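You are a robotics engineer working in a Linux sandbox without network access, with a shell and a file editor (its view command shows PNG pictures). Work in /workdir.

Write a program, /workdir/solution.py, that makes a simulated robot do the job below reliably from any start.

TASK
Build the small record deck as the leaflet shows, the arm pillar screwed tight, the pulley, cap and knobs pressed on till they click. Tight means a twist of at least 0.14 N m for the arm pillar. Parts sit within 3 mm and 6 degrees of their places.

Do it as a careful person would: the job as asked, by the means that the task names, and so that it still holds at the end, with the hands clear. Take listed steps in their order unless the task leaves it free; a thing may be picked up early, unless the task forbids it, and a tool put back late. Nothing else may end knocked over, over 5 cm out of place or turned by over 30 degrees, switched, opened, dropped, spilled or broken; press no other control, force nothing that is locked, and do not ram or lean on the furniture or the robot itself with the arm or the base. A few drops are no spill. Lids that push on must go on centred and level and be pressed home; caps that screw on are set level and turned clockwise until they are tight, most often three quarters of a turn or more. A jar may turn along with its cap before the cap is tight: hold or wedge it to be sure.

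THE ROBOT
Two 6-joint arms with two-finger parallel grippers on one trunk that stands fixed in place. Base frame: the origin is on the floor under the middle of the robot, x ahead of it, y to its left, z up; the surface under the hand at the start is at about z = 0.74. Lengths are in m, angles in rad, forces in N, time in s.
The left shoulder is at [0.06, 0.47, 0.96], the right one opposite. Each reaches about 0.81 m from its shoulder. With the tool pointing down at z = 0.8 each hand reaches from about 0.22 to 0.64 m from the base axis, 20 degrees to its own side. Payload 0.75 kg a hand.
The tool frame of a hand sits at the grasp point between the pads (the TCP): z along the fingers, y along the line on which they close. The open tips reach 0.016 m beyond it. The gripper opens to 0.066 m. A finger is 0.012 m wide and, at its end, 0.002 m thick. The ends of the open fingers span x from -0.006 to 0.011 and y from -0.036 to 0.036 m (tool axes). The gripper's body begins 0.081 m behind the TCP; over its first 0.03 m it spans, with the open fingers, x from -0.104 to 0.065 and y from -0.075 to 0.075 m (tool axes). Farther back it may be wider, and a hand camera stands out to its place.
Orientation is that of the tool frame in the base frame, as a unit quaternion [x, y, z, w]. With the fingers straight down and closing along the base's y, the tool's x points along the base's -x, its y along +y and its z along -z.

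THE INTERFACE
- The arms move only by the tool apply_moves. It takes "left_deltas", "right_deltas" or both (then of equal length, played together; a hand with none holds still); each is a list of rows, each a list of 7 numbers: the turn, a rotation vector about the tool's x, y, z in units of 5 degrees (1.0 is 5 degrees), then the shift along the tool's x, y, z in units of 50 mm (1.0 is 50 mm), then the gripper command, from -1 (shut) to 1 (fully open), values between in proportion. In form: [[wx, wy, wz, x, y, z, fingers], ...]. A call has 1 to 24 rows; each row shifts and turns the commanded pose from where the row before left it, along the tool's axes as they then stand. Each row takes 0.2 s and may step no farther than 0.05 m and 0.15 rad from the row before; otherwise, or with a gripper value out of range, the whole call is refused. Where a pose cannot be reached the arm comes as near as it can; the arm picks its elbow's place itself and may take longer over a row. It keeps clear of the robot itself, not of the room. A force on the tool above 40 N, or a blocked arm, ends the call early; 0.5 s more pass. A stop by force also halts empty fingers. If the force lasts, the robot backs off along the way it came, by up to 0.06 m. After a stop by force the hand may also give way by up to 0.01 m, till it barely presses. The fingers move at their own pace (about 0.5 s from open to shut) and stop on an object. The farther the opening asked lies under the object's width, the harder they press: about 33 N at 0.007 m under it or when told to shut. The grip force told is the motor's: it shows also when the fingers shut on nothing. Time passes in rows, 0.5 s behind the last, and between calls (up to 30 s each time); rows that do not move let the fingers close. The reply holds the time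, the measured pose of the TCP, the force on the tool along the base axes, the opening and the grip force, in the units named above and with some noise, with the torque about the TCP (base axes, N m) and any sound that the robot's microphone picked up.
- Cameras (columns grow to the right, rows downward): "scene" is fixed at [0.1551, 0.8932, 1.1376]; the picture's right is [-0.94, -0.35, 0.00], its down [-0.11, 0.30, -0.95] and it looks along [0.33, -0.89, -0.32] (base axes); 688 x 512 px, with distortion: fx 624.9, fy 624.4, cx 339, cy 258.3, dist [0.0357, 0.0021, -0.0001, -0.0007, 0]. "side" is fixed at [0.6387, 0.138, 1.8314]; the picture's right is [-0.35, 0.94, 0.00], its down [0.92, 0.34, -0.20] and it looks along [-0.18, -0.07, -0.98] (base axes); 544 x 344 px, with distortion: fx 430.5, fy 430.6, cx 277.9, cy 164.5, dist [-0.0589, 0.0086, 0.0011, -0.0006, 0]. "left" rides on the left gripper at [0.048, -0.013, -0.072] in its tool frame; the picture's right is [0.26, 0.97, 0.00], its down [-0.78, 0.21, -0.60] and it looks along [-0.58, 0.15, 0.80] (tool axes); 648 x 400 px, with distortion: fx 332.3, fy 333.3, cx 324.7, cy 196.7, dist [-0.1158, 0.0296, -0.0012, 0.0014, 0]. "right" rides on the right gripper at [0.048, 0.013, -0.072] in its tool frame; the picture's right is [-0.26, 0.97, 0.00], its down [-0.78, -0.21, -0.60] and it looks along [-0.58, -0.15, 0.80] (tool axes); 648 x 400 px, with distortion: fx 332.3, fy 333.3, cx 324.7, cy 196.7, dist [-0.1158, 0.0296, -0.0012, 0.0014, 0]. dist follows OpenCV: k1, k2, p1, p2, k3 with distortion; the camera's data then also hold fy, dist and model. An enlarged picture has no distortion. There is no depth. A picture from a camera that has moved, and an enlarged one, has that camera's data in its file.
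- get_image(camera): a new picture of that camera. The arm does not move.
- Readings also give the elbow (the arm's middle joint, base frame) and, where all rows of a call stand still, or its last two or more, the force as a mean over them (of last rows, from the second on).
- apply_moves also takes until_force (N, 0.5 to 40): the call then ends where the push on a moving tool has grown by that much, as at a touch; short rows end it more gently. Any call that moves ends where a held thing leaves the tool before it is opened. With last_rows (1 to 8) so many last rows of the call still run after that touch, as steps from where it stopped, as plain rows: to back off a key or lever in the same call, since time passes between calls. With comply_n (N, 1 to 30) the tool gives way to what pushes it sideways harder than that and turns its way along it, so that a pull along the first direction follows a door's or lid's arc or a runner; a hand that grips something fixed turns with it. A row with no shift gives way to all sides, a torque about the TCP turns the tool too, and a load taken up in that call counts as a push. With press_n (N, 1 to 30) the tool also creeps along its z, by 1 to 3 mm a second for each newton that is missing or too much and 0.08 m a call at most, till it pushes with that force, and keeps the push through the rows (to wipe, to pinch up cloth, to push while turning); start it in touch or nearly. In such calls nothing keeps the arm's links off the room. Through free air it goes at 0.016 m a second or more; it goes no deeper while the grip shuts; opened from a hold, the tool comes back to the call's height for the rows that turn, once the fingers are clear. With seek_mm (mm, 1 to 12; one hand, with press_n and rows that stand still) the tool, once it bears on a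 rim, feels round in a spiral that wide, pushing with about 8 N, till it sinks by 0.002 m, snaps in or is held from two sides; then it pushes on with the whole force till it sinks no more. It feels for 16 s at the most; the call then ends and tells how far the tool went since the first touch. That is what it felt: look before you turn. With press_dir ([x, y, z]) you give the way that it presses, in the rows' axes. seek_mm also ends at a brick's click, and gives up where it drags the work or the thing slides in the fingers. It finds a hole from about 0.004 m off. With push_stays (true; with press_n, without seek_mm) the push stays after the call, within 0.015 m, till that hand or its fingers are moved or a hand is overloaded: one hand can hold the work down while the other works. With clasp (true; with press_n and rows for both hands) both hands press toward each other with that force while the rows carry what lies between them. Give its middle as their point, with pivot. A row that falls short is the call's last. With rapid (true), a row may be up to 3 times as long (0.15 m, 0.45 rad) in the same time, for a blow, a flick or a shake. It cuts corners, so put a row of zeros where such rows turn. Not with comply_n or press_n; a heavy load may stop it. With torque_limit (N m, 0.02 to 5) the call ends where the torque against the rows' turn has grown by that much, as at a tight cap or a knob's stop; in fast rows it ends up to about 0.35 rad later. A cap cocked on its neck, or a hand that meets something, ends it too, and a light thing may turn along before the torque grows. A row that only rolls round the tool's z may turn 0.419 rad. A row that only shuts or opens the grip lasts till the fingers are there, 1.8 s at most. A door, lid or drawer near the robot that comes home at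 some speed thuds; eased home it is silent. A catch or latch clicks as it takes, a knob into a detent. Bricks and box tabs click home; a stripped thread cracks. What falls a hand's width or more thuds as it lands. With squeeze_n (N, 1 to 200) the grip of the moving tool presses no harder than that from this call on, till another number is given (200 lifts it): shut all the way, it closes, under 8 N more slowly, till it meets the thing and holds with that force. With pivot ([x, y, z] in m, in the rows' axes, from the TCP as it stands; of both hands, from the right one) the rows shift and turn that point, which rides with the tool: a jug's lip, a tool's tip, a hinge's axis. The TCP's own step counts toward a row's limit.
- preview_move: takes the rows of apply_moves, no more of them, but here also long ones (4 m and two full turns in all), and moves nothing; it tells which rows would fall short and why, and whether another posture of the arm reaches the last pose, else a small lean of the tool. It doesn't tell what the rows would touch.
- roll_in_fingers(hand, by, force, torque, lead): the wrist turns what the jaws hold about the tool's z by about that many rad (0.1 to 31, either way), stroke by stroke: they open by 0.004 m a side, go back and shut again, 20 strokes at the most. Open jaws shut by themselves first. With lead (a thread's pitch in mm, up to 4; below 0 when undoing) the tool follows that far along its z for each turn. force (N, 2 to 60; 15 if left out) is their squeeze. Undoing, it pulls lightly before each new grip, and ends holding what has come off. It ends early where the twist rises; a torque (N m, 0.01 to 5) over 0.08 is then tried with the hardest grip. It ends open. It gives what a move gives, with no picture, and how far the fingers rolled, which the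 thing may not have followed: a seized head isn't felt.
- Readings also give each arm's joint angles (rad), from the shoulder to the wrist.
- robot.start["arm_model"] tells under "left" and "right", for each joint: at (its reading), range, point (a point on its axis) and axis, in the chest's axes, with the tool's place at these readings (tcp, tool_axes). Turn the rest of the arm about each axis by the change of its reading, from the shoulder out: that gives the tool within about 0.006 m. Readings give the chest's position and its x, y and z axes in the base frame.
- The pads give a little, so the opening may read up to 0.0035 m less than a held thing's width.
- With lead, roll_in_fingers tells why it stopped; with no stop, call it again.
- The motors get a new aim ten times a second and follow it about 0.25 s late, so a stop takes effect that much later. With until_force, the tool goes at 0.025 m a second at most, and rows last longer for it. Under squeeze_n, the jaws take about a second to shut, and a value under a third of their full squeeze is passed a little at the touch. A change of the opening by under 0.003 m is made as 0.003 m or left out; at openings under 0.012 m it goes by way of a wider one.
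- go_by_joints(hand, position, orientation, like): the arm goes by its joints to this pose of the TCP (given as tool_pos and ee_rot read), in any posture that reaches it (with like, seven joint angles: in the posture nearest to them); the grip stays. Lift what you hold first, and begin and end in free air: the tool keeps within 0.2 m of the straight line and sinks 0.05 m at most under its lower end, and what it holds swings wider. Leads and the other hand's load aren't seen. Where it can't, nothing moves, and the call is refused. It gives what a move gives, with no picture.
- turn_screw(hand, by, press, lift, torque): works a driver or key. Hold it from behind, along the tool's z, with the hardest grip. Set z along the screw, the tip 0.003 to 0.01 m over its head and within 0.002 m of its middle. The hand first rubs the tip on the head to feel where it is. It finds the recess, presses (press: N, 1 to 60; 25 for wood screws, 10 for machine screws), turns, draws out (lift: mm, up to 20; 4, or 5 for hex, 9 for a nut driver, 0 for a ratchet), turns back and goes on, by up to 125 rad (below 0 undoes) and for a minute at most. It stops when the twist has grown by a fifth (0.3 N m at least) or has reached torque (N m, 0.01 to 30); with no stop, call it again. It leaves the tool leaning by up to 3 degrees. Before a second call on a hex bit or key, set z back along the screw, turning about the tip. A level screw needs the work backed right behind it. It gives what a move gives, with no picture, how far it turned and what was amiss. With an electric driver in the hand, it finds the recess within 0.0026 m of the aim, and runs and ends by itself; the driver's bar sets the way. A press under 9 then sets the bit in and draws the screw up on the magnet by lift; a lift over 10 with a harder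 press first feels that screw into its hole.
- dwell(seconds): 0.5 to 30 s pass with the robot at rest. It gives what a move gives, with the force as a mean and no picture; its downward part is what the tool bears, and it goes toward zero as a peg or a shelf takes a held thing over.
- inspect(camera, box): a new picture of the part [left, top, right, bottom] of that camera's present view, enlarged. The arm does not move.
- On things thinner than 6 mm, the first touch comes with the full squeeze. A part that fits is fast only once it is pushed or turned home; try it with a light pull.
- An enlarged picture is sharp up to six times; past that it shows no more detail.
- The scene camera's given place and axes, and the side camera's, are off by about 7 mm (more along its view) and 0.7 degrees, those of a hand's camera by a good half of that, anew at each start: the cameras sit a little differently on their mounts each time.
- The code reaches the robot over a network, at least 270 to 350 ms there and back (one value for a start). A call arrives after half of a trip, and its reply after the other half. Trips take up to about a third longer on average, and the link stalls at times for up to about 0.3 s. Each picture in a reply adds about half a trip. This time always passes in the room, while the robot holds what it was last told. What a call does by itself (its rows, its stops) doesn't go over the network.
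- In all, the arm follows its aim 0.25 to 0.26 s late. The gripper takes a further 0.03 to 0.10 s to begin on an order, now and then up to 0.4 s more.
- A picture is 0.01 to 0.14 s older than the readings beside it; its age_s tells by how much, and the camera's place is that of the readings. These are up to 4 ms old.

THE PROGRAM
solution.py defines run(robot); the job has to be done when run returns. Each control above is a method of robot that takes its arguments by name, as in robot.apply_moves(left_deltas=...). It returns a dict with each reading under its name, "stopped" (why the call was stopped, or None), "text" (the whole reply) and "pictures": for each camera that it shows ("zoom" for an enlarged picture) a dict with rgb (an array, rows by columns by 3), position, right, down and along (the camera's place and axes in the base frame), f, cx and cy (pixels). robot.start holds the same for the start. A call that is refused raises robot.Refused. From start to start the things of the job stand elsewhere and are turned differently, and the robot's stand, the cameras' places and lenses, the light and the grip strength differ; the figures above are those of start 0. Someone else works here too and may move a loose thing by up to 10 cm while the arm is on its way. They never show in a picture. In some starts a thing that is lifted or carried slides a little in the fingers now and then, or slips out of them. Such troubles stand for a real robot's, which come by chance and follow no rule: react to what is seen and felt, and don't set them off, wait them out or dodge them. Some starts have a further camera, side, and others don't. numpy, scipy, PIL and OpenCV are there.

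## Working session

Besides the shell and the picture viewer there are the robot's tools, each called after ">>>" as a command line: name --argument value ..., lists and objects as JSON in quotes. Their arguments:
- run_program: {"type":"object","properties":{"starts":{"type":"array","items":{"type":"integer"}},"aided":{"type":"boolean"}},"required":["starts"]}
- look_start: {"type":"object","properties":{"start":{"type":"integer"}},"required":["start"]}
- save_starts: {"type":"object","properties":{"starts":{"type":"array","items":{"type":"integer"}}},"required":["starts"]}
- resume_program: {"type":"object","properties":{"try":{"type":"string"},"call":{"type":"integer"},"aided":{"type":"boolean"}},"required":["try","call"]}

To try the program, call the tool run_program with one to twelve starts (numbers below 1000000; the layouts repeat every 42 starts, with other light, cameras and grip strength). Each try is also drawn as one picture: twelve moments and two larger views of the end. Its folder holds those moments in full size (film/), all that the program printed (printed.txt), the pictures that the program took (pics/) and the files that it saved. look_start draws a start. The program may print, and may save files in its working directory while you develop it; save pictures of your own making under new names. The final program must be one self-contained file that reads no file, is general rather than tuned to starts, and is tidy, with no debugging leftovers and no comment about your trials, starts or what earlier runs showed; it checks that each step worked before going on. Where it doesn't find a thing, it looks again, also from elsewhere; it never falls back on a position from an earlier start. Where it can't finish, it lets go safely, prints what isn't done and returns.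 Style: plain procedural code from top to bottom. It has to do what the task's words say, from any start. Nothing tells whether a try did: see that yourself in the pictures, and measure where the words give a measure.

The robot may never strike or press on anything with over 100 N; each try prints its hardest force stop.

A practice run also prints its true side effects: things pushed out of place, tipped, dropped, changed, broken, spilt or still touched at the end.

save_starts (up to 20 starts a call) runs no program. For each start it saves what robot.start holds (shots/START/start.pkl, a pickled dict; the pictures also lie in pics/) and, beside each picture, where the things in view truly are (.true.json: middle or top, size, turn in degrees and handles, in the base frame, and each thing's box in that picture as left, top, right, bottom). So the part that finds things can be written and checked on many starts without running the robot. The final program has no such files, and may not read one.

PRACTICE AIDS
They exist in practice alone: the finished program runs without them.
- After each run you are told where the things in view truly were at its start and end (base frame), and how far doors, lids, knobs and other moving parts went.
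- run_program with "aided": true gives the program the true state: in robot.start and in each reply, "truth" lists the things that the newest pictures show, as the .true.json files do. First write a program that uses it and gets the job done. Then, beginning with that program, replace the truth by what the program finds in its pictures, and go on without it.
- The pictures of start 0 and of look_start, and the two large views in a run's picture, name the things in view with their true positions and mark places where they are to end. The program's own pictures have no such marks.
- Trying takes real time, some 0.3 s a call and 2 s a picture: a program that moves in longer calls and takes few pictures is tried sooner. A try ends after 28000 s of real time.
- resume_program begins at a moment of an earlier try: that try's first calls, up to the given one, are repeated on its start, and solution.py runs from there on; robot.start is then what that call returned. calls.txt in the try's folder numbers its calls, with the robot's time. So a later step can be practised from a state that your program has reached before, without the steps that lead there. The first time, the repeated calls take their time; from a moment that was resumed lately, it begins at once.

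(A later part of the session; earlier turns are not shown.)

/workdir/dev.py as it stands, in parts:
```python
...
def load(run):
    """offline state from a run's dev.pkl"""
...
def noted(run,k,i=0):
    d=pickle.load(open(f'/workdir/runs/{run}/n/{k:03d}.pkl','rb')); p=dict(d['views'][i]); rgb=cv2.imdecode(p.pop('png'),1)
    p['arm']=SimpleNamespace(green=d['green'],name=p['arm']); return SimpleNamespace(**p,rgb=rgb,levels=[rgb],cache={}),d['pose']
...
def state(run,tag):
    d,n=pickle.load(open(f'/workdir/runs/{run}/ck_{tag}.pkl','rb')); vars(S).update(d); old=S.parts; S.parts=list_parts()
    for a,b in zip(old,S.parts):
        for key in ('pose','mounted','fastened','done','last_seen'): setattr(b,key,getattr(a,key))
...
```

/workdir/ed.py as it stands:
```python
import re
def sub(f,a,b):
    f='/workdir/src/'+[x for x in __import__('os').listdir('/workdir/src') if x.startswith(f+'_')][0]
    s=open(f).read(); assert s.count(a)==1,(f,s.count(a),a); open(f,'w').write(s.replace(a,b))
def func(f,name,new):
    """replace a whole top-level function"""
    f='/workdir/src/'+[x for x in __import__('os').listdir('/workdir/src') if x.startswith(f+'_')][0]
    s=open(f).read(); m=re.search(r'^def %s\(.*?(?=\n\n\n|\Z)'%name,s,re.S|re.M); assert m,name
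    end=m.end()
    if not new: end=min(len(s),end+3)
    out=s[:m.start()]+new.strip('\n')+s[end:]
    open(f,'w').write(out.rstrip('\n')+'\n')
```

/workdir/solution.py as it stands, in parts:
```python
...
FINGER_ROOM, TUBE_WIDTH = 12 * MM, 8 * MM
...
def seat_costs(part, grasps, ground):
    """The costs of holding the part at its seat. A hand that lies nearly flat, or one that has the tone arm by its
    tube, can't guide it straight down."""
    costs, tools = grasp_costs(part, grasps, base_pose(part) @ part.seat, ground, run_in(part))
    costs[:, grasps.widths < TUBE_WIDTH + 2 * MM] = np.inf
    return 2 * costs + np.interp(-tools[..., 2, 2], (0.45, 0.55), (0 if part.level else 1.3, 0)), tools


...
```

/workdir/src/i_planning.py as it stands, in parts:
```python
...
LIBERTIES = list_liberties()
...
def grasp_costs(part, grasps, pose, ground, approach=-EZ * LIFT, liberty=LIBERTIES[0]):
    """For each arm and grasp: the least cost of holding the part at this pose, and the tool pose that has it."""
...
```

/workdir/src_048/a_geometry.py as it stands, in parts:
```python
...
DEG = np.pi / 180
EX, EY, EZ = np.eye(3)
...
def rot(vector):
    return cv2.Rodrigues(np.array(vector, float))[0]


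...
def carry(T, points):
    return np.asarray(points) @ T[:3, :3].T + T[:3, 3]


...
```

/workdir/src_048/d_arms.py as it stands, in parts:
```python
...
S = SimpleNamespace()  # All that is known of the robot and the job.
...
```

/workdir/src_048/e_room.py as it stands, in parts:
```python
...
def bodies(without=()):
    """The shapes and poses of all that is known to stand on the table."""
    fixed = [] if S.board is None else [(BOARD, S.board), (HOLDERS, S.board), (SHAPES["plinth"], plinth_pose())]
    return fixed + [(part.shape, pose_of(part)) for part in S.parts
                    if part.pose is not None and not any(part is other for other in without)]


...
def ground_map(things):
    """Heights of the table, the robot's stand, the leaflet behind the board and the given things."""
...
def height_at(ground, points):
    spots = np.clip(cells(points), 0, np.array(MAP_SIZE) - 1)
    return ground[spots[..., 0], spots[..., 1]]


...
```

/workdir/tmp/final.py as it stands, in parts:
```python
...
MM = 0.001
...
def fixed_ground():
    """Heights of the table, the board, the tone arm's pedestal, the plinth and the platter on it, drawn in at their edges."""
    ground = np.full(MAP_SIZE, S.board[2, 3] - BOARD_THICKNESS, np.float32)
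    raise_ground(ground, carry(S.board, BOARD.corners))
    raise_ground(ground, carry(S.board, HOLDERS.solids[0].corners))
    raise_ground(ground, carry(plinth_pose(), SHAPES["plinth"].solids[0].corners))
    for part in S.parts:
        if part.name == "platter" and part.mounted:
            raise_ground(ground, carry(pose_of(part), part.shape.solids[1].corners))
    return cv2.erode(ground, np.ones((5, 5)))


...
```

```bash
cd /workdir && W=150 ./lq 053_start321 "board|measure" | sed -n '/CHECKPOINT 4rest/,/RESULT arm rest/p' | sed 's/ n [0-9]* at/ at/' | head -20;  W=150 ./lq 053_start321 "board|measure|direction" | sed -n '/CHECKPOINT 8head/,/RESULT head/p' | sed 's/ n [0-9]* at/ at/'
```

```text
512 1200s CHECKPOINT 4rest 512
516 1210s #275 examine rest merit 0.47 edge 0.6 at [424.7 -426.0 780.0] axis [-0.0 -0.0 1.] 
516 1210s TRUTH arm rest [0.43, -0.425, 0.776] -90.0 0 [0.75, 0.801]
516 1210s BELIEF arm rest [425. -426. 780.] tilt 1 merit 0.47
516 1210s #276 plan rest ('right', 31, (0.04), (0.25))
522 1222s #281 closed rest [17. -0.45 -0.4 -0.5]
529 1246s DROPPED arm rest 39 51 [0.51 -0.0 0.9] 0.0
529 1246s #284 SETBACK plinth arm rest: the arm was stopped
567 1311s CHECKPOINT s567 567
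567 1399s FOUND [('rest', (0.28))]
571 1422s #302 examine rest merit 0.15 edge 0.3 at [300.3 -63.1 756.7] axis [-0.0 -1. 0.0] 
571 1422s TRUTH arm rest [0.666, 0.008, 0.746] 57.0 90 [0.74, 0.752]
598 1464s CHECKPOINT s598 598
598 1470s FOUND [('rest', (0.51))]
602 1479s #316 examine rest merit 0.65 edge 0.7 at [663.9 5.4 749.7] axis [0.8 -0.5 0.] 
602 1479s TRUTH arm rest [0.666, 0.008, 0.746] 57.0 90 [0.74, 0.752]
602 1479s BELIEF arm rest [664. 5. 750.] tilt 90 merit 0.65
602 1510s #317 SETBACK plinth arm rest: no hand can bring it to its place
630 1568s #330 examine rest merit 0.64 edge 0.7 at [664.4 4.8 748.9] axis [0.8 -0.5 0.0] 
630 1568s TRUTH arm rest [0.666, 0.008, 0.746] 57.0 90 [0.74, 0.752]
1263 3855s CHECKPOINT 8headshell 1263
1268 3867s #700 examine headshell merit 0.36 edge 0.7 at [390.2 -376.7 763.6] axis [-0. -0.0 1.] 
1270 3871s TRUTH headshell [0.394, -0.376, 0.76] 69.0 0 [0.75, 0.771]
1270 3871s BELIEF headshell [390. -377. 764.] tilt 2 merit 0.36
1278 3884s CHECKPOINT s1278 1278
1278 3896s FOUND [('rest', (0.51))]
1282 3910s #708 examine headshell merit 0.31 edge 0.7 at [389.9 -377.3 763.7] axis [0.0 0.0 1.] 
1284 3914s TRUTH headshell [0.394, -0.376, 0.76] 69.0 0 [0.75, 0.771]
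1284 3914s BELIEF headshell [390. -377. 764.] tilt 1 merit 0.31
1304 3945s CHECKPOINT s1304 1304
1304 4011s FOUND [('rest', (0.51))]
1309 4034s #722 examine headshell 
1309 4034s TRUTH headshell [0.394, -0.376, 0.76] 69.0 0 [0.75, 0.771]
1362 4115s CHECKPOINT s1362 1362
1362 4175s FOUND [('rest', (0.5))]
1366 4201s #749 examine headshell merit 0.16 edge 0.4 at [700.7 -345.5 752.7] axis [0.1 -0.1 0.9] 
1366 4201s TRUTH headshell [0.394, -0.376, 0.76] 69.0 0 [0.75, 0.771]
1445 4324s CHECKPOINT s1445 1445
1445 4413s FOUND [('rest', (0.49))]
1450 4436s #789 examine headshell 
1450 4436s TRUTH headshell [0.394, -0.376, 0.76] 69.0 0 [0.75, 0.771]
1450 4445s #790 plan headshell ('right', 2, (0.07), (1.59))
1456 4458s #795 closed headshell [15.2 -0.11 -0.5 1.4]
1464 4477s #800 down headshell [0.55 -0.8 -2.6 -3.9 -6.4 0.9]
1471 4489s #801 examine headshell merit 0.42 edge 0.7 at [339.1 -4.4 763.1] axis [0.0 0.0 1.] 
1473 4493s TRUTH headshell [0.341, -0.003, 0.76] 90.0 0 [0.75, 0.771]
1473 4493s BELIEF headshell [339. -4. 763.] tilt 1 merit 0.42
1473 4493s #805 plan headshell ('left', 37, (0.26), (0.59))
1480 4506s #809 closed headshell [15. 0.16 -0.7 1.4]
1486 4516s DROPPED headshell 5 20 [0.42 -0.0 0.8] 0.0
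1486 4516s #812 SETBACK plinth headshell: the arm was stopped
1524 4577s CHECKPOINT s1524 1524
1524 4613s FOUND [('rest', (0.49)), ('headshell', (0.52))]
1528 4633s #830 examine headshell merit 0.54 edge 0.8 at [349.5 -63.4 761.1] axis [-0.2 -0.9 -0.0] 
1530 4637s TRUTH headshell [0.352, -0.063, 0.758] 116.0 90 [0.75, 0.766]
1530 4637s BELIEF headshell [350. -63. 761.] tilt 91 merit 0.54
1530 4647s #834 plan headshell ('right', 13, (0.65), (3.77))
1542 4664s #845 closed headshell [29. -0.91 -0.4 -0.4]
1545 4669s RESULT headshell False 1 815
```

```bash
cd /workdir && cat > exp/pl10.py <<'EOF'
from dev import *
import dev
out=[]
for d in sorted(glob.glob('shots/*')):
    th={t['name']:t for f in glob.glob(d+'/pics/*.true.json') for t in json.load(open(f))['things']}
    if 'record deck leaflet' in th and 'record deck parts board' in th:
        L,B=th['record deck leaflet'],th['record deck parts board']
        c=np.array([rot(EZ*L['yaw']*DEG)@(np.array(L['size'])*(a,b,0)/2) for a in(-1,1) for b in(-1,1)])+L['centre']
        out.append((c[:,0].min()-B['centre'][0],L['centre'][0]-B['centre'][0],L['centre'][1]-B['centre'][1],L['yaw'],*L['size']))
out=np.array(out); print(len(out),out.min(0),out.max(0)) if len(out) else 0
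run='053_start321'; state(run,'s598'); part=S.parts[4]; part.pose=noted(run,316)[1]
ground=ground_map(bodies([part]))
low=np.minimum(ground,0.75); low[:,int((0.64+0.1)*1000):]=0.74
print('height there',height_at(ground[0],carry(part.pose,part.shape.corners)).max(), S.board[:3,3])
for name,g in (('real',ground),('no leaflet',low),('nothing',low-1)):
    print(name,[round(grasp_costs(part,part.grasps,part.pose,g,liberty=l)[0].min(),2) for l in LIBERTIES[::12]])
EOF
./py exp/pl10.py; grep -n "JOINT_LOW\b.*=\|JOINT_HIGH\b.*=" src/d_arms.py | head -3
```

```text
6 [  0.184   0.302  -0.077 -96.      0.42    0.193   0.265] [  0.235   0.339   0.099 -85.      0.42    0.193   0.265]
height there 0.7898886 [ 0.47  -0.091  0.755]
real [np.float64(inf), np.float64(inf), np.float64(inf), np.float64(inf), np.float64(inf), np.float64(inf), np.float64(inf), np.float64(inf), np.float64(inf)]
no leaflet [np.float64(inf), np.float64(inf), np.float64(inf), np.float64(inf), np.float64(inf), np.float64(inf), np.float64(inf), np.float64(inf), np.float64(inf)]
nothing [np.float64(inf), np.float64(inf), np.float64(inf), np.float64(inf), np.float64(inf), np.float64(inf), np.float64(inf), np.float64(inf), np.float64(inf)]
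11:JOINT_LOW, JOINT_HIGH = np.array([-1.7, -1.2, 0.45, -2.4, 0.3, -2.9]), np.array([1.7, 1.17, 2.85, 2.4, 1.95, 2.9])
```

```bash
cd /workdir && cat > tmp/e.py <<'EOF'
from ed import *
sub('i','costs[:, grasps.widths < TUBE_WIDTH + 2 * MM] = np.inf','costs[:, (grasps.widths < 2 * TUBE_WIDTH) & (part.name == "arm")] = np.inf')
EOF
PYTHONPATH=. python3 tmp/e.py; for s in 310 321; do W=130 ./lq 053_start$s "board|measure|BELIEF|CHECK.* s|closed" | sed -n '/CHECKPOINT 6arm/,/RESULT tone/p' | sed 's/ n [0-9]* at.*axis/ ax/; s/tone arm//' | egrep "TRUTH|plan|DROP|roll|FOUND"; done; python3 final.py; python3 -m pyflakes solution.py; diff sol_048.py solution.py | grep -c '^[<>]'; grep -n "note(\|DEV\|\.fit\b" solution.py | head; awk 'length>140' solution.py | wc -l
```

```text
1014 2438s TRUTH  [0.514, -0.135, 0.77] -90.0 0 [0.762, 0.778]
1014 2438s #588 plan arm ('right', 18, (0.08), (0.12))
1028 2467s DROPPED  8 15 [0.55 -0.1 0.8] 0.0
1065 2911s FOUND [('arm', (0.32))]
1071 2949s #616 roll arm edge 0.64 ax [0.0 -0.7 -0.6] [0. 0. 0.]
1073 2957s #617 roll arm edge 0.65 ax [0.0 -0.7 -0.6] [-0. 0.0 0.0]
1075 2965s #618 roll arm edge 0.62 ax [0.0 -0.7 -0.6] [-0.0 0.4 0.4]
1075 2965s TRUTH  [0.517, -0.114, 0.76] -96.0 49 [0.74, 0.7]
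1075 2968s #619 plan arm ('right', 24, (2.07), (4.06))
1101 3044s #632 roll arm edge 0.70 ax [0.0 0.0 1.] [0.0 0.0 0.7]
1101 3044s TRUTH  [0.373, -0.137, 0.757] 115.0 3 [0.745, 0.768]
1101 3044s #633 plan arm ('right', 20, (0.08), (0.21))
1011 2746s TRUTH  [0.513, -0.286, 0.77] -89.0 0 [0.762, 0.778]
1011 2746s #535 plan arm ('right', 10, (0.07), (0.17))
1026 2777s DROPPED  30 47 [0.49 -0.1 0.9] 0.0
1063 3320s FOUND [('rest', (0.51)), ('arm', (0.36))]
1069 3352s #563 roll arm edge 0.58 ax [-0. -0.0 1.] [0. 0.0 -0.5]
1071 3360s #564 roll arm edge 0.60 ax [-0. -0.0 1.] [0. 0.0 -1.0]
1071 3360s TRUTH  [0.555, -0.114, 0.817] -176.0 176 [0.804, 0.831]
1071 3385s #565 plan arm ('left', 38, (1.3), (4.23))
1097 3467s #576 roll arm edge 0.52 ax [0.8 0.4 -0.] [-0.5 -0.3 0.]
1097 3467s TRUTH  [0.493, 0.209, 0.758] -61.0 90 [0.742, 0.775]
1097 3485s #577 plan arm ('left', 35, (0.59), (1.87))
1122 3563s #590 roll arm edge 0.64 ax [0.0 -0.0 1.] [0.0 -0.0 0.7]
1122 3563s TRUTH  [0.487, 0.207, 0.757] 89.0 3 [0.745, 0.768]
1122 3564s #591 plan arm ('left', 7, (0.11), (0.15))
2722 lines; unused: [] longest 139
121
0
python3.13: No module named pyflakes
```

```bash
cd /workdir && ls && python3 final.py && cp solution.py sol_054.py && rm -rf src_054 && cp -r src src_054 && wc -l solution.py && python3 -c "import ast;ast.parse(open('solution.py').read())" && du -sh . && rm -rf runs/049/n runs/05[0-3]/n; ls runs; du -sh runs
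```

```text
__pycache__
bundle.py
dev.py
ed.py
exp
final.py
lg
lq
mk
mont.py
pics
py
runs
shots
sol_038.py
sol_048.py
solution.py
sq
src
src_019
src_022
src_025
src_026
src_028
src_029b
src_033
src_034
src_037
src_042
src_047
src_048
start0
tmp
2722 lines; unused: [] longest 139
2722 solution.py
4.4G	.
002_start0
003_start4
004_start4
005_start5
005_start9
006_start8
007_start0
007_start1
008_start1
008_start2
009_start1
010_start1
011_start1
011_start2
012_start10
012_start11
012_start13
012_start14
012_start15
012_start16
012_start2
012_start3
012_start5
012_start6
012_start7
012_start9
013_start2
014_start2
015_start16
015_start17
015_start18
015_start2
015_start4
015_start8
016_start17
016_start2
016_start4
016_start8
017_start17
018_start17
019_start17
019_start2
019_start4
019_start8
020_start4
021_start4
022_start0
022_start17
022_start2
022_start4
022_start8
023_start8
024_start8
025_start1
025_start10
025_start11
025_start12
025_start5
025_start6
025_start7
025_start9
026_start12
026_start13
026_start3
026_start7
027_start7
028_start10
028_start13
028_start14
028_start15
028_start16
028_start18
028_start19
029_start10
029_start13
029_start20
029_start21
029_start22
029_start23
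029_start24
029_start25
031_start25
031_start26
031_start27
031_start28
031_start29
031_start30
031_start31
032_start45
032_start49
032_start52
032_start55
032_start63
032_start67
032_start70
032_start73
033_start55
034_start42
034_start43
034_start44
034_start46
034_start47
034_start48
034_start50
034_start55
035_start42
035_start47
035_start48
035_start55
036_start47
036_start48
036_start51
036_start55
037_start42
037_start53
037_start54
037_start56
037_start57
037_start58
037_start59
037_start60
038_start32
038_start33
038_start34
038_start35
038_start36
038_start37
038_start38
038_start39
038_start40
038_start41
042_start117
042_start33
042_start34
042_start35
042_start37
042_start39
042_start41
042_start75
043_start34
044_start120
044_start34
044_start61
044_start68
044_start76
044_start87
044_start90
044_start95
045_start137
045_start145
045_start157
045_start159
046_start128
046_start149
046_start157
046_start159
047_start128
047_start157
047_start199
048_start268569
048_start295406
048_start430324
048_start474205
048_start566233
048_start583976
048_start600572
048_start808559
048_start808580
048_start854319
049_start268569
049_start430324
050_start430324
051_start430324
052_start430324
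053_start310
053_start321
4.2G	runs
```

```bash
cd /workdir && for d in runs/*; do rm -rf $d/n $d/pics $d/film; done; du -sh runs . ; df -h . | tail -1; grep -n "truth\|open(\|pickle\|imwrite" solution.py | head
```

```text
2.3G	runs
209M	.
/dev/vda        252G  3.9G   78G   5% /
```

>>> run_program --starts '[813805,888105,128782,232625,305447,416092,352490,618306,858695,670439]'

```text
start 813805: the program ran to its end; ended at 2440 s after 1204 calls; force stops 0; side effects: none; picture: runs/054_start813805/film.png
truly, at the start (base frame, m): deck plinth middle [0.515, -0.049, 0.776], turned 2.0 degrees; idler wheel middle [0.307, 0.314, 0.753], turned -82.0 degrees; platter spindle middle [0.308, 0.369, 0.775], turned 90.0 degrees; deck platter middle [0.525, 0.331, 0.767], turned -16.0 degrees; record weight middle [0.57, -0.375, 0.758], turned -90.0 degrees; arm rest middle [0.43, -0.375, 0.776], turned -90.0 degrees; tone arm middle [0.513, -0.235, 0.77], turned -90.0 degrees; counterweight middle [0.427, -0.272, 0.762], turned -26.0 degrees; headshell middle [0.63, -0.364, 0.76], turned -13.0 degrees; motor pulley middle [0.54, 0.174, 0.757], turned -179.0 degrees; arm pillar middle [0.465, -0.391, 0.763], turned -76.0 degrees; pivot cap middle [0.499, -0.275, 0.757], turned 172.0 degrees; deck knob middle [0.321, 0.075, 0.758], turned 77.0 degrees; deck knob middle [0.355, -0.35, 0.758], turned 175.0 degrees; record deck parts board middle [0.475, -0.04, 0.756], turned -90.0 degrees
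truly, at the end (base frame, m): deck plinth middle [0.48, -0.06, 0.776], turned -12.0 degrees; idler wheel middle [0.426, 0.001, 0.795], turned 61.0 degrees; platter spindle middle [0.457, -0.047, 0.799], turned 118.0 degrees; deck platter middle [0.457, -0.047, 0.807], turned -17.0 degrees; record weight middle [0.457, -0.047, 0.832], turned -51.0 degrees; arm rest middle [0.578, -0.101, 0.798], turned 168.0 degrees; tone arm middle [0.586, -0.064, 0.818], turned -13.0 degrees; counterweight middle [0.6, -0.003, 0.818], turned -13.0 degrees; headshell middle [0.568, -0.142, 0.814], turned -11.0 degrees; motor pulley middle [0.411, -0.023, 0.795], turned 140.0 degrees; arm pillar middle [0.594, -0.028, 0.811], turned 97.0 degrees; pivot cap middle [0.594, -0.028, 0.833], turned -95.0 degrees; deck knob middle [0.35, -0.11, 0.796], turned 65.0 degrees; deck knob middle [0.519, -0.15, 0.796], turned -163.0 degrees
counterweight: the plinth is not where it was
The record deck is built.

start 888105: the program ran to its end; ended at 1573 s after 802 calls; force stops 0; side effects: none; picture: runs/054_start888105/film.png
truly, at the start (base frame, m): deck plinth middle [0.465, -0.04, 0.776], turned -90.0 degrees; idler wheel middle [0.536, 0.383, 0.746], turned -60.0 degrees; platter spindle middle [0.307, 0.296, 0.775], turned -128.0 degrees; deck platter middle [0.515, 0.225, 0.767], turned -90.0 degrees; record weight middle [0.634, -0.347, 0.758], turned 1.0 degrees; arm rest middle [0.43, -0.375, 0.776], turned -90.0 degrees; tone arm middle [0.513, -0.235, 0.77], turned -90.0 degrees; counterweight middle [0.435, -0.288, 0.762], turned 51.0 degrees; headshell middle [0.624, -0.253, 0.76], turned 53.0 degrees; motor pulley middle [0.306, -0.197, 0.747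], turned -88.0 degrees; arm pillar middle [0.39, -0.372, 0.763], turned 178.0 degrees; pivot cap middle [0.383, -0.313, 0.757], turned -155.0 degrees; deck knob middle [0.304, -0.034, 0.752], turned 33.0 degrees; deck knob middle [0.338, -0.32, 0.758], turned 127.0 degrees; record deck parts board middle [0.475, -0.04, 0.756], turned -90.0 degrees
truly, at the end (base frame, m): deck plinth middle [0.462, -0.042, 0.776], turned -91.0 degrees; idler wheel middle [0.512, 0.023, 0.795], turned -41.0 degrees; platter spindle middle [0.471, -0.017, 0.799], turned -81.0 degrees; deck platter middle [0.471, -0.017, 0.807], turned -151.0 degrees; record weight middle [0.471, -0.017, 0.832], turned 70.0 degrees; arm rest middle [0.439, -0.146, 0.798], turned -91.0 degrees; tone arm middle [0.477, -0.147, 0.818], turned -90.0 degrees; counterweight middle [0.54, -0.148, 0.818], turned 89.0 degrees; headshell middle [0.399, -0.147, 0.814], turned -90.0 degrees; motor pulley middle [0.486, 0.033, 0.795], turned 105.0 degrees; arm pillar middle [0.515, -0.148, 0.811], turned -115.0 degrees; pivot cap middle [0.515, -0.148, 0.833], turned -147.0 degrees; deck knob middle [0.39, 0.077, 0.796], turned -27.0 degrees; deck knob middle [0.381, -0.096, 0.796], turned 147.0 degrees
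The record deck is built.

start 128782: the program ran to its end; ended at 2489 s after 1151 calls; force stops 0; side effects: none; picture: runs/054_start128782/film.png
truly, at the start (base frame, m): deck plinth middle [0.491, -0.019, 0.776], turned 2.0 degrees; idler wheel middle [0.415, 0.366, 0.751], turned -137.0 degrees; platter spindle middle [0.328, 0.243, 0.785], turned 61.0 degrees; deck platter middle [0.582, 0.3, 0.766], turned 67.0 degrees; record weight middle [0.57, -0.375, 0.758], turned -90.0 degrees; arm rest middle [0.43, -0.375, 0.776], turned -90.0 degrees; tone arm middle [0.513, -0.235, 0.77], turned -90.0 degrees; counterweight middle [0.519, -0.347, 0.762], turned 126.0 degrees; headshell middle [0.458, -0.362, 0.76], turned -177.0 degrees; motor pulley middle [0.307, 0.023, 0.747], turned 90.0 degrees; arm pillar middle [0.388, -0.364, 0.763], turned 61.0 degrees; pivot cap middle [0.617, -0.331, 0.757], turned -80.0 degrees; deck knob middle [0.297, -0.339, 0.751], turned 83.0 degrees; deck knob middle [0.36, -0.257, 0.758], turned 150.0 degrees; record deck parts board middle [0.475, -0.04, 0.756], turned -90.0 degrees
truly, at the end (base frame, m): deck plinth middle [0.463, -0.025, 0.776], turned -2.0 degrees; idler wheel middle [0.399, 0.026, 0.795], turned 72.0 degrees; platter spindle middle [0.438, -0.016, 0.799], turned -13.0 degrees; deck platter middle [0.438, -0.016, 0.807], turned -7.0 degrees; record weight middle [0.438, -0.016, 0.832], turned -52.0 degrees; arm rest middle [0.567, -0.05, 0.798], turned -2.0 degrees; tone arm middle [0.568, -0.011, 0.818], turned -2.0 degrees; counterweight middle [0.57, 0.051, 0.818], turned -2.0 degrees; headshell middle [0.566, -0.092, 0.814], turned -2.0 degrees; motor pulley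 middle [0.388, 0.0, 0.795], turned -104.0 degrees; arm pillar middle [0.57, 0.025, 0.811], turned 112.0 degrees; pivot cap middle [0.57, 0.025, 0.833], turned -4.0 degrees; deck knob middle [0.515, -0.108, 0.796], turned 0.0 degrees; deck knob middle [0.343, -0.095, 0.796], turned 167.0 degrees
arm pillar: the plinth is not where it was
The record deck is built.

start 232625: the program ran to its end; ended at 1474 s after 744 calls; force stops 0; side effects: none; picture: runs/054_start232625/film.png
truly, at the start (base frame, m): deck plinth middle [0.465, 0.01, 0.776], turned -90.0 degrees; idler wheel middle [0.431, 0.428, 0.746], turned -65.0 degrees; platter spindle middle [0.356, 0.25, 0.785], turned -56.0 degrees; deck platter middle [0.515, 0.275, 0.767], turned -90.0 degrees; record weight middle [0.57, -0.325, 0.758], turned -90.0 degrees; arm rest middle [0.43, -0.325, 0.776], turned -90.0 degrees; tone arm middle [0.513, -0.185, 0.77], turned -90.0 degrees; counterweight middle [0.325, -0.32, 0.762], turned 9.0 degrees; headshell middle [0.399, -0.275, 0.76], turned 40.0 degrees; motor pulley middle [0.321, 0.049, 0.757], turned -2.0 degrees; arm pillar middle [0.501, -0.295, 0.763], turned -88.0 degrees; pivot cap middle [0.316, -0.271, 0.757], turned -71.0 degrees; deck knob middle [0.303, -0.05, 0.752], turned -50.0 degrees; deck knob middle [0.625, -0.32, 0.758], turned 68.0 degrees; record deck parts board middle [0.475, 0.01, 0.756], turned -90.0 degrees
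truly, at the end (base frame, m): deck plinth middle [0.463, 0.008, 0.776], turned -91.0 degrees; idler wheel middle [0.513, 0.073, 0.795], turned -176.0 degrees; platter spindle middle [0.471, 0.033, 0.799], turned -110.0 degrees; deck platter middle [0.472, 0.033, 0.807], turned -159.0 degrees; record weight middle [0.471, 0.034, 0.832], turned -30.0 degrees; arm rest middle [0.44, -0.096, 0.798], turned -91.0 degrees; tone arm middle [0.478, -0.097, 0.818], turned -91.0 degrees; counterweight middle [0.54, -0.098, 0.818], turned 89.0 degrees; headshell middle [0.4, -0.096, 0.814], turned -92.0 degrees; motor pulley middle [0.486, 0.083, 0.795], turned 17.0 degrees; arm pillar middle [0.515, -0.098, 0.811], turned -115.0 degrees; pivot cap middle [0.515, -0.098, 0.834], turned -141.0 degrees; deck knob middle [0.391, 0.127, 0.796], turned -96.0 degrees; deck knob middle [0.381, -0.046, 0.796], turned 99.0 degrees
The record deck is built.

start 305447: the program ran to its end; ended at 1707 s after 890 calls; force stops 0; side effects: none; picture: runs/054_start305447/film.png
truly, at the start (base frame, m): deck plinth middle [0.489, -0.145, 0.776], turned -15.0 degrees; idler wheel middle [0.312, 0.098, 0.755], turned -69.0 degrees; platter spindle middle [0.306, 0.224, 0.775], turned 128.0 degrees; deck platter middle [0.54, 0.222, 0.767], turned 49.0 degrees; record weight middle [0.6, -0.475, 0.758], turned -33.0 degrees; arm rest middle [0.43, -0.475, 0.776], turned -90.0 degrees; tone arm middle [0.513, -0.335, 0.77], turned -90.0 degrees; counterweight middle [0.338, -0.45, 0.762], turned -11.0 degrees; headshell middle [0.413, -0.413, 0.76], turned 134.0 degrees; motor pulley middle [0.338, 0.048, 0.757], turned -156.0 degrees; arm pillar middle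 [0.387, -0.481, 0.763], turned -27.0 degrees; pivot cap middle [0.319, -0.354, 0.757], turned -106.0 degrees; deck knob middle [0.373, -0.54, 0.753], turned -149.0 degrees; deck knob middle [0.506, -0.442, 0.758], turned 156.0 degrees; record deck parts board middle [0.475, -0.14, 0.756], turned -90.0 degrees
truly, at the end (base frame, m): deck plinth middle [0.485, -0.154, 0.776], turned -19.0 degrees; platter spindle middle [0.464, -0.138, 0.799], turned -99.0 degrees; deck platter middle [0.463, -0.138, 0.807], turned -10.0 degrees; record weight middle [0.464, -0.138, 0.832], turned 8.0 degrees; arm rest middle [0.577, -0.207, 0.798], turned -20.0 degrees; tone arm middle [0.589, -0.172, 0.818], turned -20.0 degrees; counterweight middle [0.61, -0.113, 0.818], turned 161.0 degrees; headshell middle [0.563, -0.245, 0.814], turned -20.0 degrees; motor pulley middle [0.421, -0.109, 0.795], turned -174.0 degrees; arm pillar middle [0.602, -0.137, 0.811], turned 166.0 degrees; pivot cap middle [0.602, -0.137, 0.833], turned 176.0 degrees; deck knob middle [0.35, -0.187, 0.796], turned -13.0 degrees; deck knob middle [0.511, -0.248, 0.796], turned -173.0 degrees
arm pillar: it does not come away
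The record deck is built.

start 416092: the program ran to its end; ended at 1892 s after 975 calls; force stops 0; side effects: none; picture: runs/054_start416092/film.png
truly, at the start (base frame, m): deck plinth middle [0.461, -0.036, 0.776], turned -89.0 degrees; idler wheel middle [0.303, 0.234, 0.755], turned -98.0 degrees; platter spindle middle [0.32, 0.365, 0.775], turned 50.0 degrees; deck platter middle [0.527, 0.334, 0.767], turned 45.0 degrees; record weight middle [0.424, -0.31, 0.758], turned -116.0 degrees; arm rest middle [0.429, -0.371, 0.776], turned -89.0 degrees; tone arm middle [0.511, -0.23, 0.77], turned -89.0 degrees; counterweight middle [0.347, -0.357, 0.762], turned 43.0 degrees; headshell middle [0.63, -0.376, 0.76], turned 153.0 degrees; motor pulley middle [0.314, 0.148, 0.757], turned 174.0 degrees; arm pillar middle [0.659, -0.313, 0.764], turned 16.0 degrees; pivot cap middle [0.519, -0.354, 0.757], turned 142.0 degrees; deck knob middle [0.642, -0.101, 0.752], turned -153.0 degrees; deck knob middle [0.32, -0.297, 0.758], turned -59.0 degrees; record deck parts board middle [0.471, -0.036, 0.756], turned -89.0 degrees
truly, at the end (base frame, m): deck plinth middle [0.459, -0.037, 0.776], turned -90.0 degrees; idler wheel middle [0.508, 0.029, 0.795], turned 62.0 degrees; platter spindle middle [0.467, -0.012, 0.799], turned -52.0 degrees; deck platter middle [0.467, -0.012, 0.807], turned 53.0 degrees; record weight middle [0.467, -0.012, 0.832], turned -35.0 degrees; arm rest middle [0.439, -0.142, 0.798], turned -90.0 degrees; tone arm middle [0.477, -0.142, 0.818], turned -89.0 degrees; counterweight middle [0.539, -0.141, 0.818], turned 91.0 degrees; headshell middle [0.399, -0.143, 0.814], turned -90.0 degrees; arm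 pillar middle [0.514, -0.142, 0.811], turned 46.0 degrees; pivot cap middle [0.514, -0.142, 0.833], turned 172.0 degrees; deck knob middle [0.384, 0.08, 0.796], turned -147.0 degrees; deck knob middle [0.379, -0.093, 0.796], turned -62.0 degrees
motor pulley: the plinth is not where it was
idler wheel: the plinth is not where it was
idler wheel: the plinth is not where it was
idler wheel: it did not sit right
The record deck is built.

start 352490: the program ran to its end; ended at 1720 s after 821 calls; force stops 0; side effects: none; picture: runs/054_start352490/film.png
truly, at the start (base frame, m): deck plinth middle [0.548, -0.043, 0.776], turned -162.0 degrees; idler wheel middle [0.369, 0.345, 0.746], turned -110.0 degrees; platter spindle middle [0.459, 0.375, 0.754], turned 0.0 degrees; deck platter middle [0.626, 0.232, 0.767], turned 90.0 degrees; record weight middle [0.378, -0.401, 0.758], turned 127.0 degrees; arm rest middle [0.48, -0.425, 0.776], turned -90.0 degrees; tone arm middle [0.563, -0.285, 0.77], turned -90.0 degrees; counterweight middle [0.58, -0.358, 0.762], turned 79.0 degrees; headshell middle [0.578, -0.406, 0.76], turned -2.0 degrees; motor pulley middle [0.357, -0.15, 0.747], turned 13.0 degrees; arm pillar middle [0.508, -0.389, 0.763], turned 30.0 degrees; pivot cap middle [0.473, -0.33, 0.757], turned -69.0 degrees; deck knob middle [0.377, -0.214, 0.758], turned 130.0 degrees; deck knob middle [0.437, -0.377, 0.758], turned 106.0 degrees; record deck parts board middle [0.525, -0.09, 0.756], turned -90.0 degrees
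truly, at the end (base frame, m): deck plinth middle [0.548, -0.043, 0.776], turned -162.0 degrees; idler wheel middle [0.626, -0.07, 0.795], turned -123.0 degrees; platter spindle middle [0.567, -0.238, 0.764], turned 99.0 degrees; deck platter middle [0.626, 0.232, 0.767], turned 90.0 degrees; record weight middle [0.378, -0.401, 0.758], turned 127.0 degrees; arm rest middle [0.48, -0.425, 0.776], turned -90.0 degrees; tone arm middle [0.563, -0.281, 0.77], turned -95.0 degrees; counterweight middle [0.58, -0.358, 0.762], turned 79.0 degrees; headshell middle [0.578, -0.406, 0.76], turned -2.0 degrees; motor pulley middle [0.627, -0.041, 0.795], turned 12.0 degrees; arm pillar middle [0.51, -0.39, 0.763], turned -31.0 degrees; pivot cap middle [0.473, -0.33, 0.757], turned -69.0 degrees; deck knob middle [0.377, -0.214, 0.758], turned 130.0 degrees; deck knob middle [0.437, -0.377, 0.758], turned 106.0 degrees
spindle: it did not sit right
spindle: it did not sit right
spindle: it did not sit right
spindle: it did not sit right
spindle: it did not sit right
spindle: it did not sit right
spindle: it did not sit right
spindle: it did not sit right
spindle: the arm was stopped
spindle: something is in the way
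spindle: the fingers have missed it
Not done: spindle is not in its place; platter is not in its place; arm rest is not in its place; arm pillar is not in its place; tone arm is not in its place; pivot cap is not in its place; headshell is not in its place; counterweight is not in its place; speed knob is not in its place; volume knob is not in its place; record weight is not in its place

start 618306: the program ran to its end; ended at 1724 s after 823 calls; force stops 0; side effects: none; picture: runs/054_start618306/film.png
truly, at the start (base frame, m): deck plinth middle [0.464, -0.034, 0.776], turned -168.0 degrees; idler wheel middle [0.359, 0.188, 0.753], turned 163.0 degrees; platter spindle middle [0.38, 0.337, 0.775], turned 134.0 degrees; deck platter middle [0.557, 0.254, 0.767], turned 110.0 degrees; record weight middle [0.603, -0.398, 0.758], turned -162.0 degrees; arm rest middle [0.468, -0.41, 0.776], turned -91.0 degrees; tone arm middle [0.554, -0.272, 0.77], turned -91.0 degrees; counterweight middle [0.571, -0.334, 0.762], turned 95.0 degrees; headshell middle [0.519, -0.413, 0.76], turned 39.0 degrees; motor pulley middle [0.416, 0.122, 0.757], turned -91.0 degrees; arm pillar middle [0.666, -0.361, 0.763], turned -117.0 degrees; pivot cap middle [0.648, -0.316, 0.757], turned -25.0 degrees; deck knob middle [0.366, -0.229, 0.758], turned -129.0 degrees; deck knob middle [0.38, -0.404, 0.758], turned 144.0 degrees; record deck parts board middle [0.521, -0.076, 0.756], turned -91.0 degrees
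truly, at the end (base frame, m): deck plinth middle [0.464, -0.035, 0.776], turned -168.0 degrees; idler wheel middle [0.539, -0.069, 0.795], turned -74.0 degrees; deck platter middle [0.49, -0.038, 0.807], turned 123.0 degrees; record weight middle [0.491, -0.037, 0.832], turned -129.0 degrees; arm rest middle [0.358, -0.038, 0.798], turned 12.0 degrees; tone arm middle [0.366, -0.074, 0.818], turned -169.0 degrees; counterweight middle [0.378, -0.135, 0.818], turned -169.0 degrees; headshell middle [0.352, 0.002, 0.814], turned -171.0 degrees; motor pulley middle [0.542, -0.04, 0.795], turned -146.0 degrees; arm pillar middle [0.373, -0.111, 0.811], turned -71.0 degrees; pivot cap middle [0.373, -0.111, 0.833], turned 20.0 degrees; deck knob middle [0.563, 0.063, 0.796], turned -49.0 degrees; deck knob middle [0.392, 0.031, 0.796], turned 117.0 degrees
The record deck is built.

start 858695: the program ran to its end; ended at 1532 s after 777 calls; force stops 0; side effects: none; picture: runs/054_start858695/film.png
truly, at the start (base frame, m): deck plinth middle [0.465, -0.04, 0.776], turned -90.0 degrees; idler wheel middle [0.375, 0.249, 0.756], turned -88.0 degrees; platter spindle middle [0.326, 0.288, 0.785], turned 83.0 degrees; deck platter middle [0.515, 0.257, 0.767], turned -94.0 degrees; record weight middle [0.632, -0.34, 0.758], turned -83.0 degrees; arm rest middle [0.43, -0.375, 0.776], turned -90.0 degrees; tone arm middle [0.513, -0.235, 0.77], turned -90.0 degrees; counterweight middle [0.515, -0.357, 0.762], turned -117.0 degrees; headshell middle [0.379, -0.366, 0.76], turned -149.0 degrees; motor pulley middle [0.612, -0.085, 0.757], turned 35.0 degrees; arm pillar middle [0.573, -0.357, 0.763], turned -104.0 degrees; pivot cap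 middle [0.568, -0.285, 0.757], turned -176.0 degrees; deck knob middle [0.304, 0.042, 0.753], turned 102.0 degrees; deck knob middle [0.366, -0.261, 0.758], turned 120.0 degrees; record deck parts board middle [0.475, -0.04, 0.756], turned -90.0 degrees
truly, at the end (base frame, m): deck plinth middle [0.463, -0.042, 0.776], turned -91.0 degrees; idler wheel middle [0.513, 0.023, 0.795], turned -19.0 degrees; platter spindle middle [0.472, -0.017, 0.799], turned 133.0 degrees; deck platter middle [0.471, -0.017, 0.807], turned -74.0 degrees; record weight middle [0.471, -0.017, 0.832], turned -3.0 degrees; arm rest middle [0.441, -0.147, 0.798], turned -90.0 degrees; tone arm middle [0.479, -0.148, 0.818], turned -90.0 degrees; counterweight middle [0.541, -0.148, 0.818], turned -91.0 degrees; headshell middle [0.401, -0.147, 0.814], turned -91.0 degrees; motor pulley middle [0.486, 0.033, 0.795], turned 93.0 degrees; arm pillar middle [0.516, -0.148, 0.811], turned -92.0 degrees; pivot cap middle [0.516, -0.148, 0.833], turned -156.0 degrees; deck knob middle [0.39, 0.077, 0.796], turned 96.0 degrees; deck knob middle [0.382, -0.096, 0.796], turned 137.0 degrees
The record deck is built.

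start 670439: the program ran to its end; ended at 1470 s after 745 calls; force stops 0; side effects: none; picture: runs/054_start670439/film.png
truly, at the start (base frame, m): deck plinth middle [0.406, -0.044, 0.776], turned -99.0 degrees; idler wheel middle [0.33, 0.306, 0.756], turned 7.0 degrees; platter spindle middle [0.342, 0.386, 0.775], turned 1.0 degrees; deck platter middle [0.536, 0.302, 0.767], turned 72.0 degrees; record weight middle [0.633, -0.373, 0.758], turned -9.0 degrees; arm rest middle [0.43, -0.375, 0.776], turned -90.0 degrees; tone arm middle [0.513, -0.235, 0.77], turned -90.0 degrees; counterweight middle [0.4, -0.26, 0.762], turned -42.0 degrees; headshell middle [0.498, -0.332, 0.76], turned -62.0 degrees; motor pulley middle [0.307, 0.136, 0.747], turned -10.0 degrees; arm pillar middle [0.358, -0.317, 0.763], turned -19.0 degrees; pivot cap middle [0.629, -0.272, 0.757], turned -133.0 degrees; deck knob middle [0.647, -0.178, 0.752], turned 8.0 degrees; deck knob middle [0.351, -0.361, 0.758], turned 10.0 degrees; record deck parts board middle [0.475, -0.04, 0.756], turned -90.0 degrees; record deck leaflet middle [0.795, -0.117, 0.873], turned -90.0 degrees
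truly, at the end (base frame, m): deck plinth middle [0.405, -0.045, 0.776], turned -99.0 degrees; idler wheel middle [0.464, 0.013, 0.795], turned -83.0 degrees; platter spindle middle [0.417, -0.021, 0.799], turned -119.0 degrees; deck platter middle [0.417, -0.022, 0.807], turned 73.0 degrees; record weight middle [0.417, -0.022, 0.832], turned 61.0 degrees; arm rest middle [0.369, -0.145, 0.798], turned -99.0 degrees; tone arm middle [0.406, -0.151, 0.818], turned -99.0 degrees; counterweight middle [0.468, -0.161, 0.818], turned -99.0 degrees; headshell middle [0.329, -0.139, 0.814], turned -99.0 degrees; arm pillar middle [0.443, -0.157, 0.811], turned -99.0 degrees; pivot cap middle [0.443, -0.157, 0.833], turned 33.0 degrees; deck knob middle [0.35, 0.083, 0.796], turned 14.0 degrees; deck knob middle [0.317, -0.087, 0.796], turned 51.0 degrees
The record deck is built.
```

```bash
cd /workdir && cat exp/ends.py && ls runs/054_start352490 runs/054_start352490/film && ls runs/054_start352490/pics | wc -l && cat runs/054_start352490/printed.txt | head -30
```

```text
import re,sys,numpy as np
SEAT={'idler wheel':[(-66,48.2,795)],'platter spindle':[(-25,8,799)],'deck platter':[(-25,8,807)],'record weight':[(-25,8,832)],'arm rest':[(105,-20,798)],
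'tone arm':[(105,17.5,818)],'counterweight':[(105,80.5,818)],'headshell':[(105,-60.5,814)],'motor pulley':[(-75.5,21.8,795)],'arm pillar':[(105,55,811)],'pivot cap':[(105,55,833)],'deck knob':[(-117,-75,796),(56,-80,796)]}
for l in open(sys.argv[1]):
    st,l=l.split(' ',1)
    it=[(m[0].strip(),np.array(eval(m[1]))*1000,float(m[2])) for m in re.findall(r'([a-z ]+) middle (\[.*?\]), turned (\S+) deg',l)]
    p,yaw=it[0][1],it[0][2]; best=None
    for a in np.radians(yaw+np.linspace(-.5,.5,11)):
        R=np.array([[np.cos(a),np.sin(a)],[-np.sin(a),np.cos(a)]])
        e=[(n,min((np.r_[R@(c-p)[:2],c[2]]-s for s in SEAT[n]),key=np.linalg.norm)) for n,c,y in it[1:] if n in SEAT]
        sc=sum(v@v for _,v in e)
        if best is None or sc<best[0]: best=(sc,e)
    w=max(best[1],key=lambda x:np.linalg.norm(x[1]))
    turn=max(abs((y-yaw+90)%180-90) for n,c,y in it if n in('arm rest','tone arm','headshell','counterweight'))
    print(st,'worst %.1f mm (%s)'%(np.linalg.norm(w[1]),w[0]),'turn %.0f'%turn,'high:',[(n,v[2]) for n,v in best[1] if abs(v[2])>.5],'unlisted:',[n for n in SEAT if n not in[x[0] for x in it]])
runs/054_start352490:
calls.txt
film
film.png
pics
printed.txt
solution.py

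runs/054_start352490/film:
00_0s.png
01_38s.png
02_108s.png
03_157s.png
04_258s.png
05_394s.png
06_606s.png
07_832s.png
08_1027s.png
09_1203s.png
10_1488s.png
11_1720s.png
492
spindle: it did not sit right
spindle: it did not sit right
spindle: it did not sit right
spindle: it did not sit right
spindle: it did not sit right
spindle: it did not sit right
spindle: it did not sit right
spindle: it did not sit right
spindle: the arm was stopped
spindle: something is in the way
spindle: the fingers have missed it
Not done: spindle is not in its place; platter is not in its place; arm rest is not in its place; arm pillar is not in its place; tone arm is not in its place; pivot cap is not in its place; headshell is not in its place; counterweight is not in its place; speed knob is not in its place; volume knob is not in its place; record weight is not in its place
```

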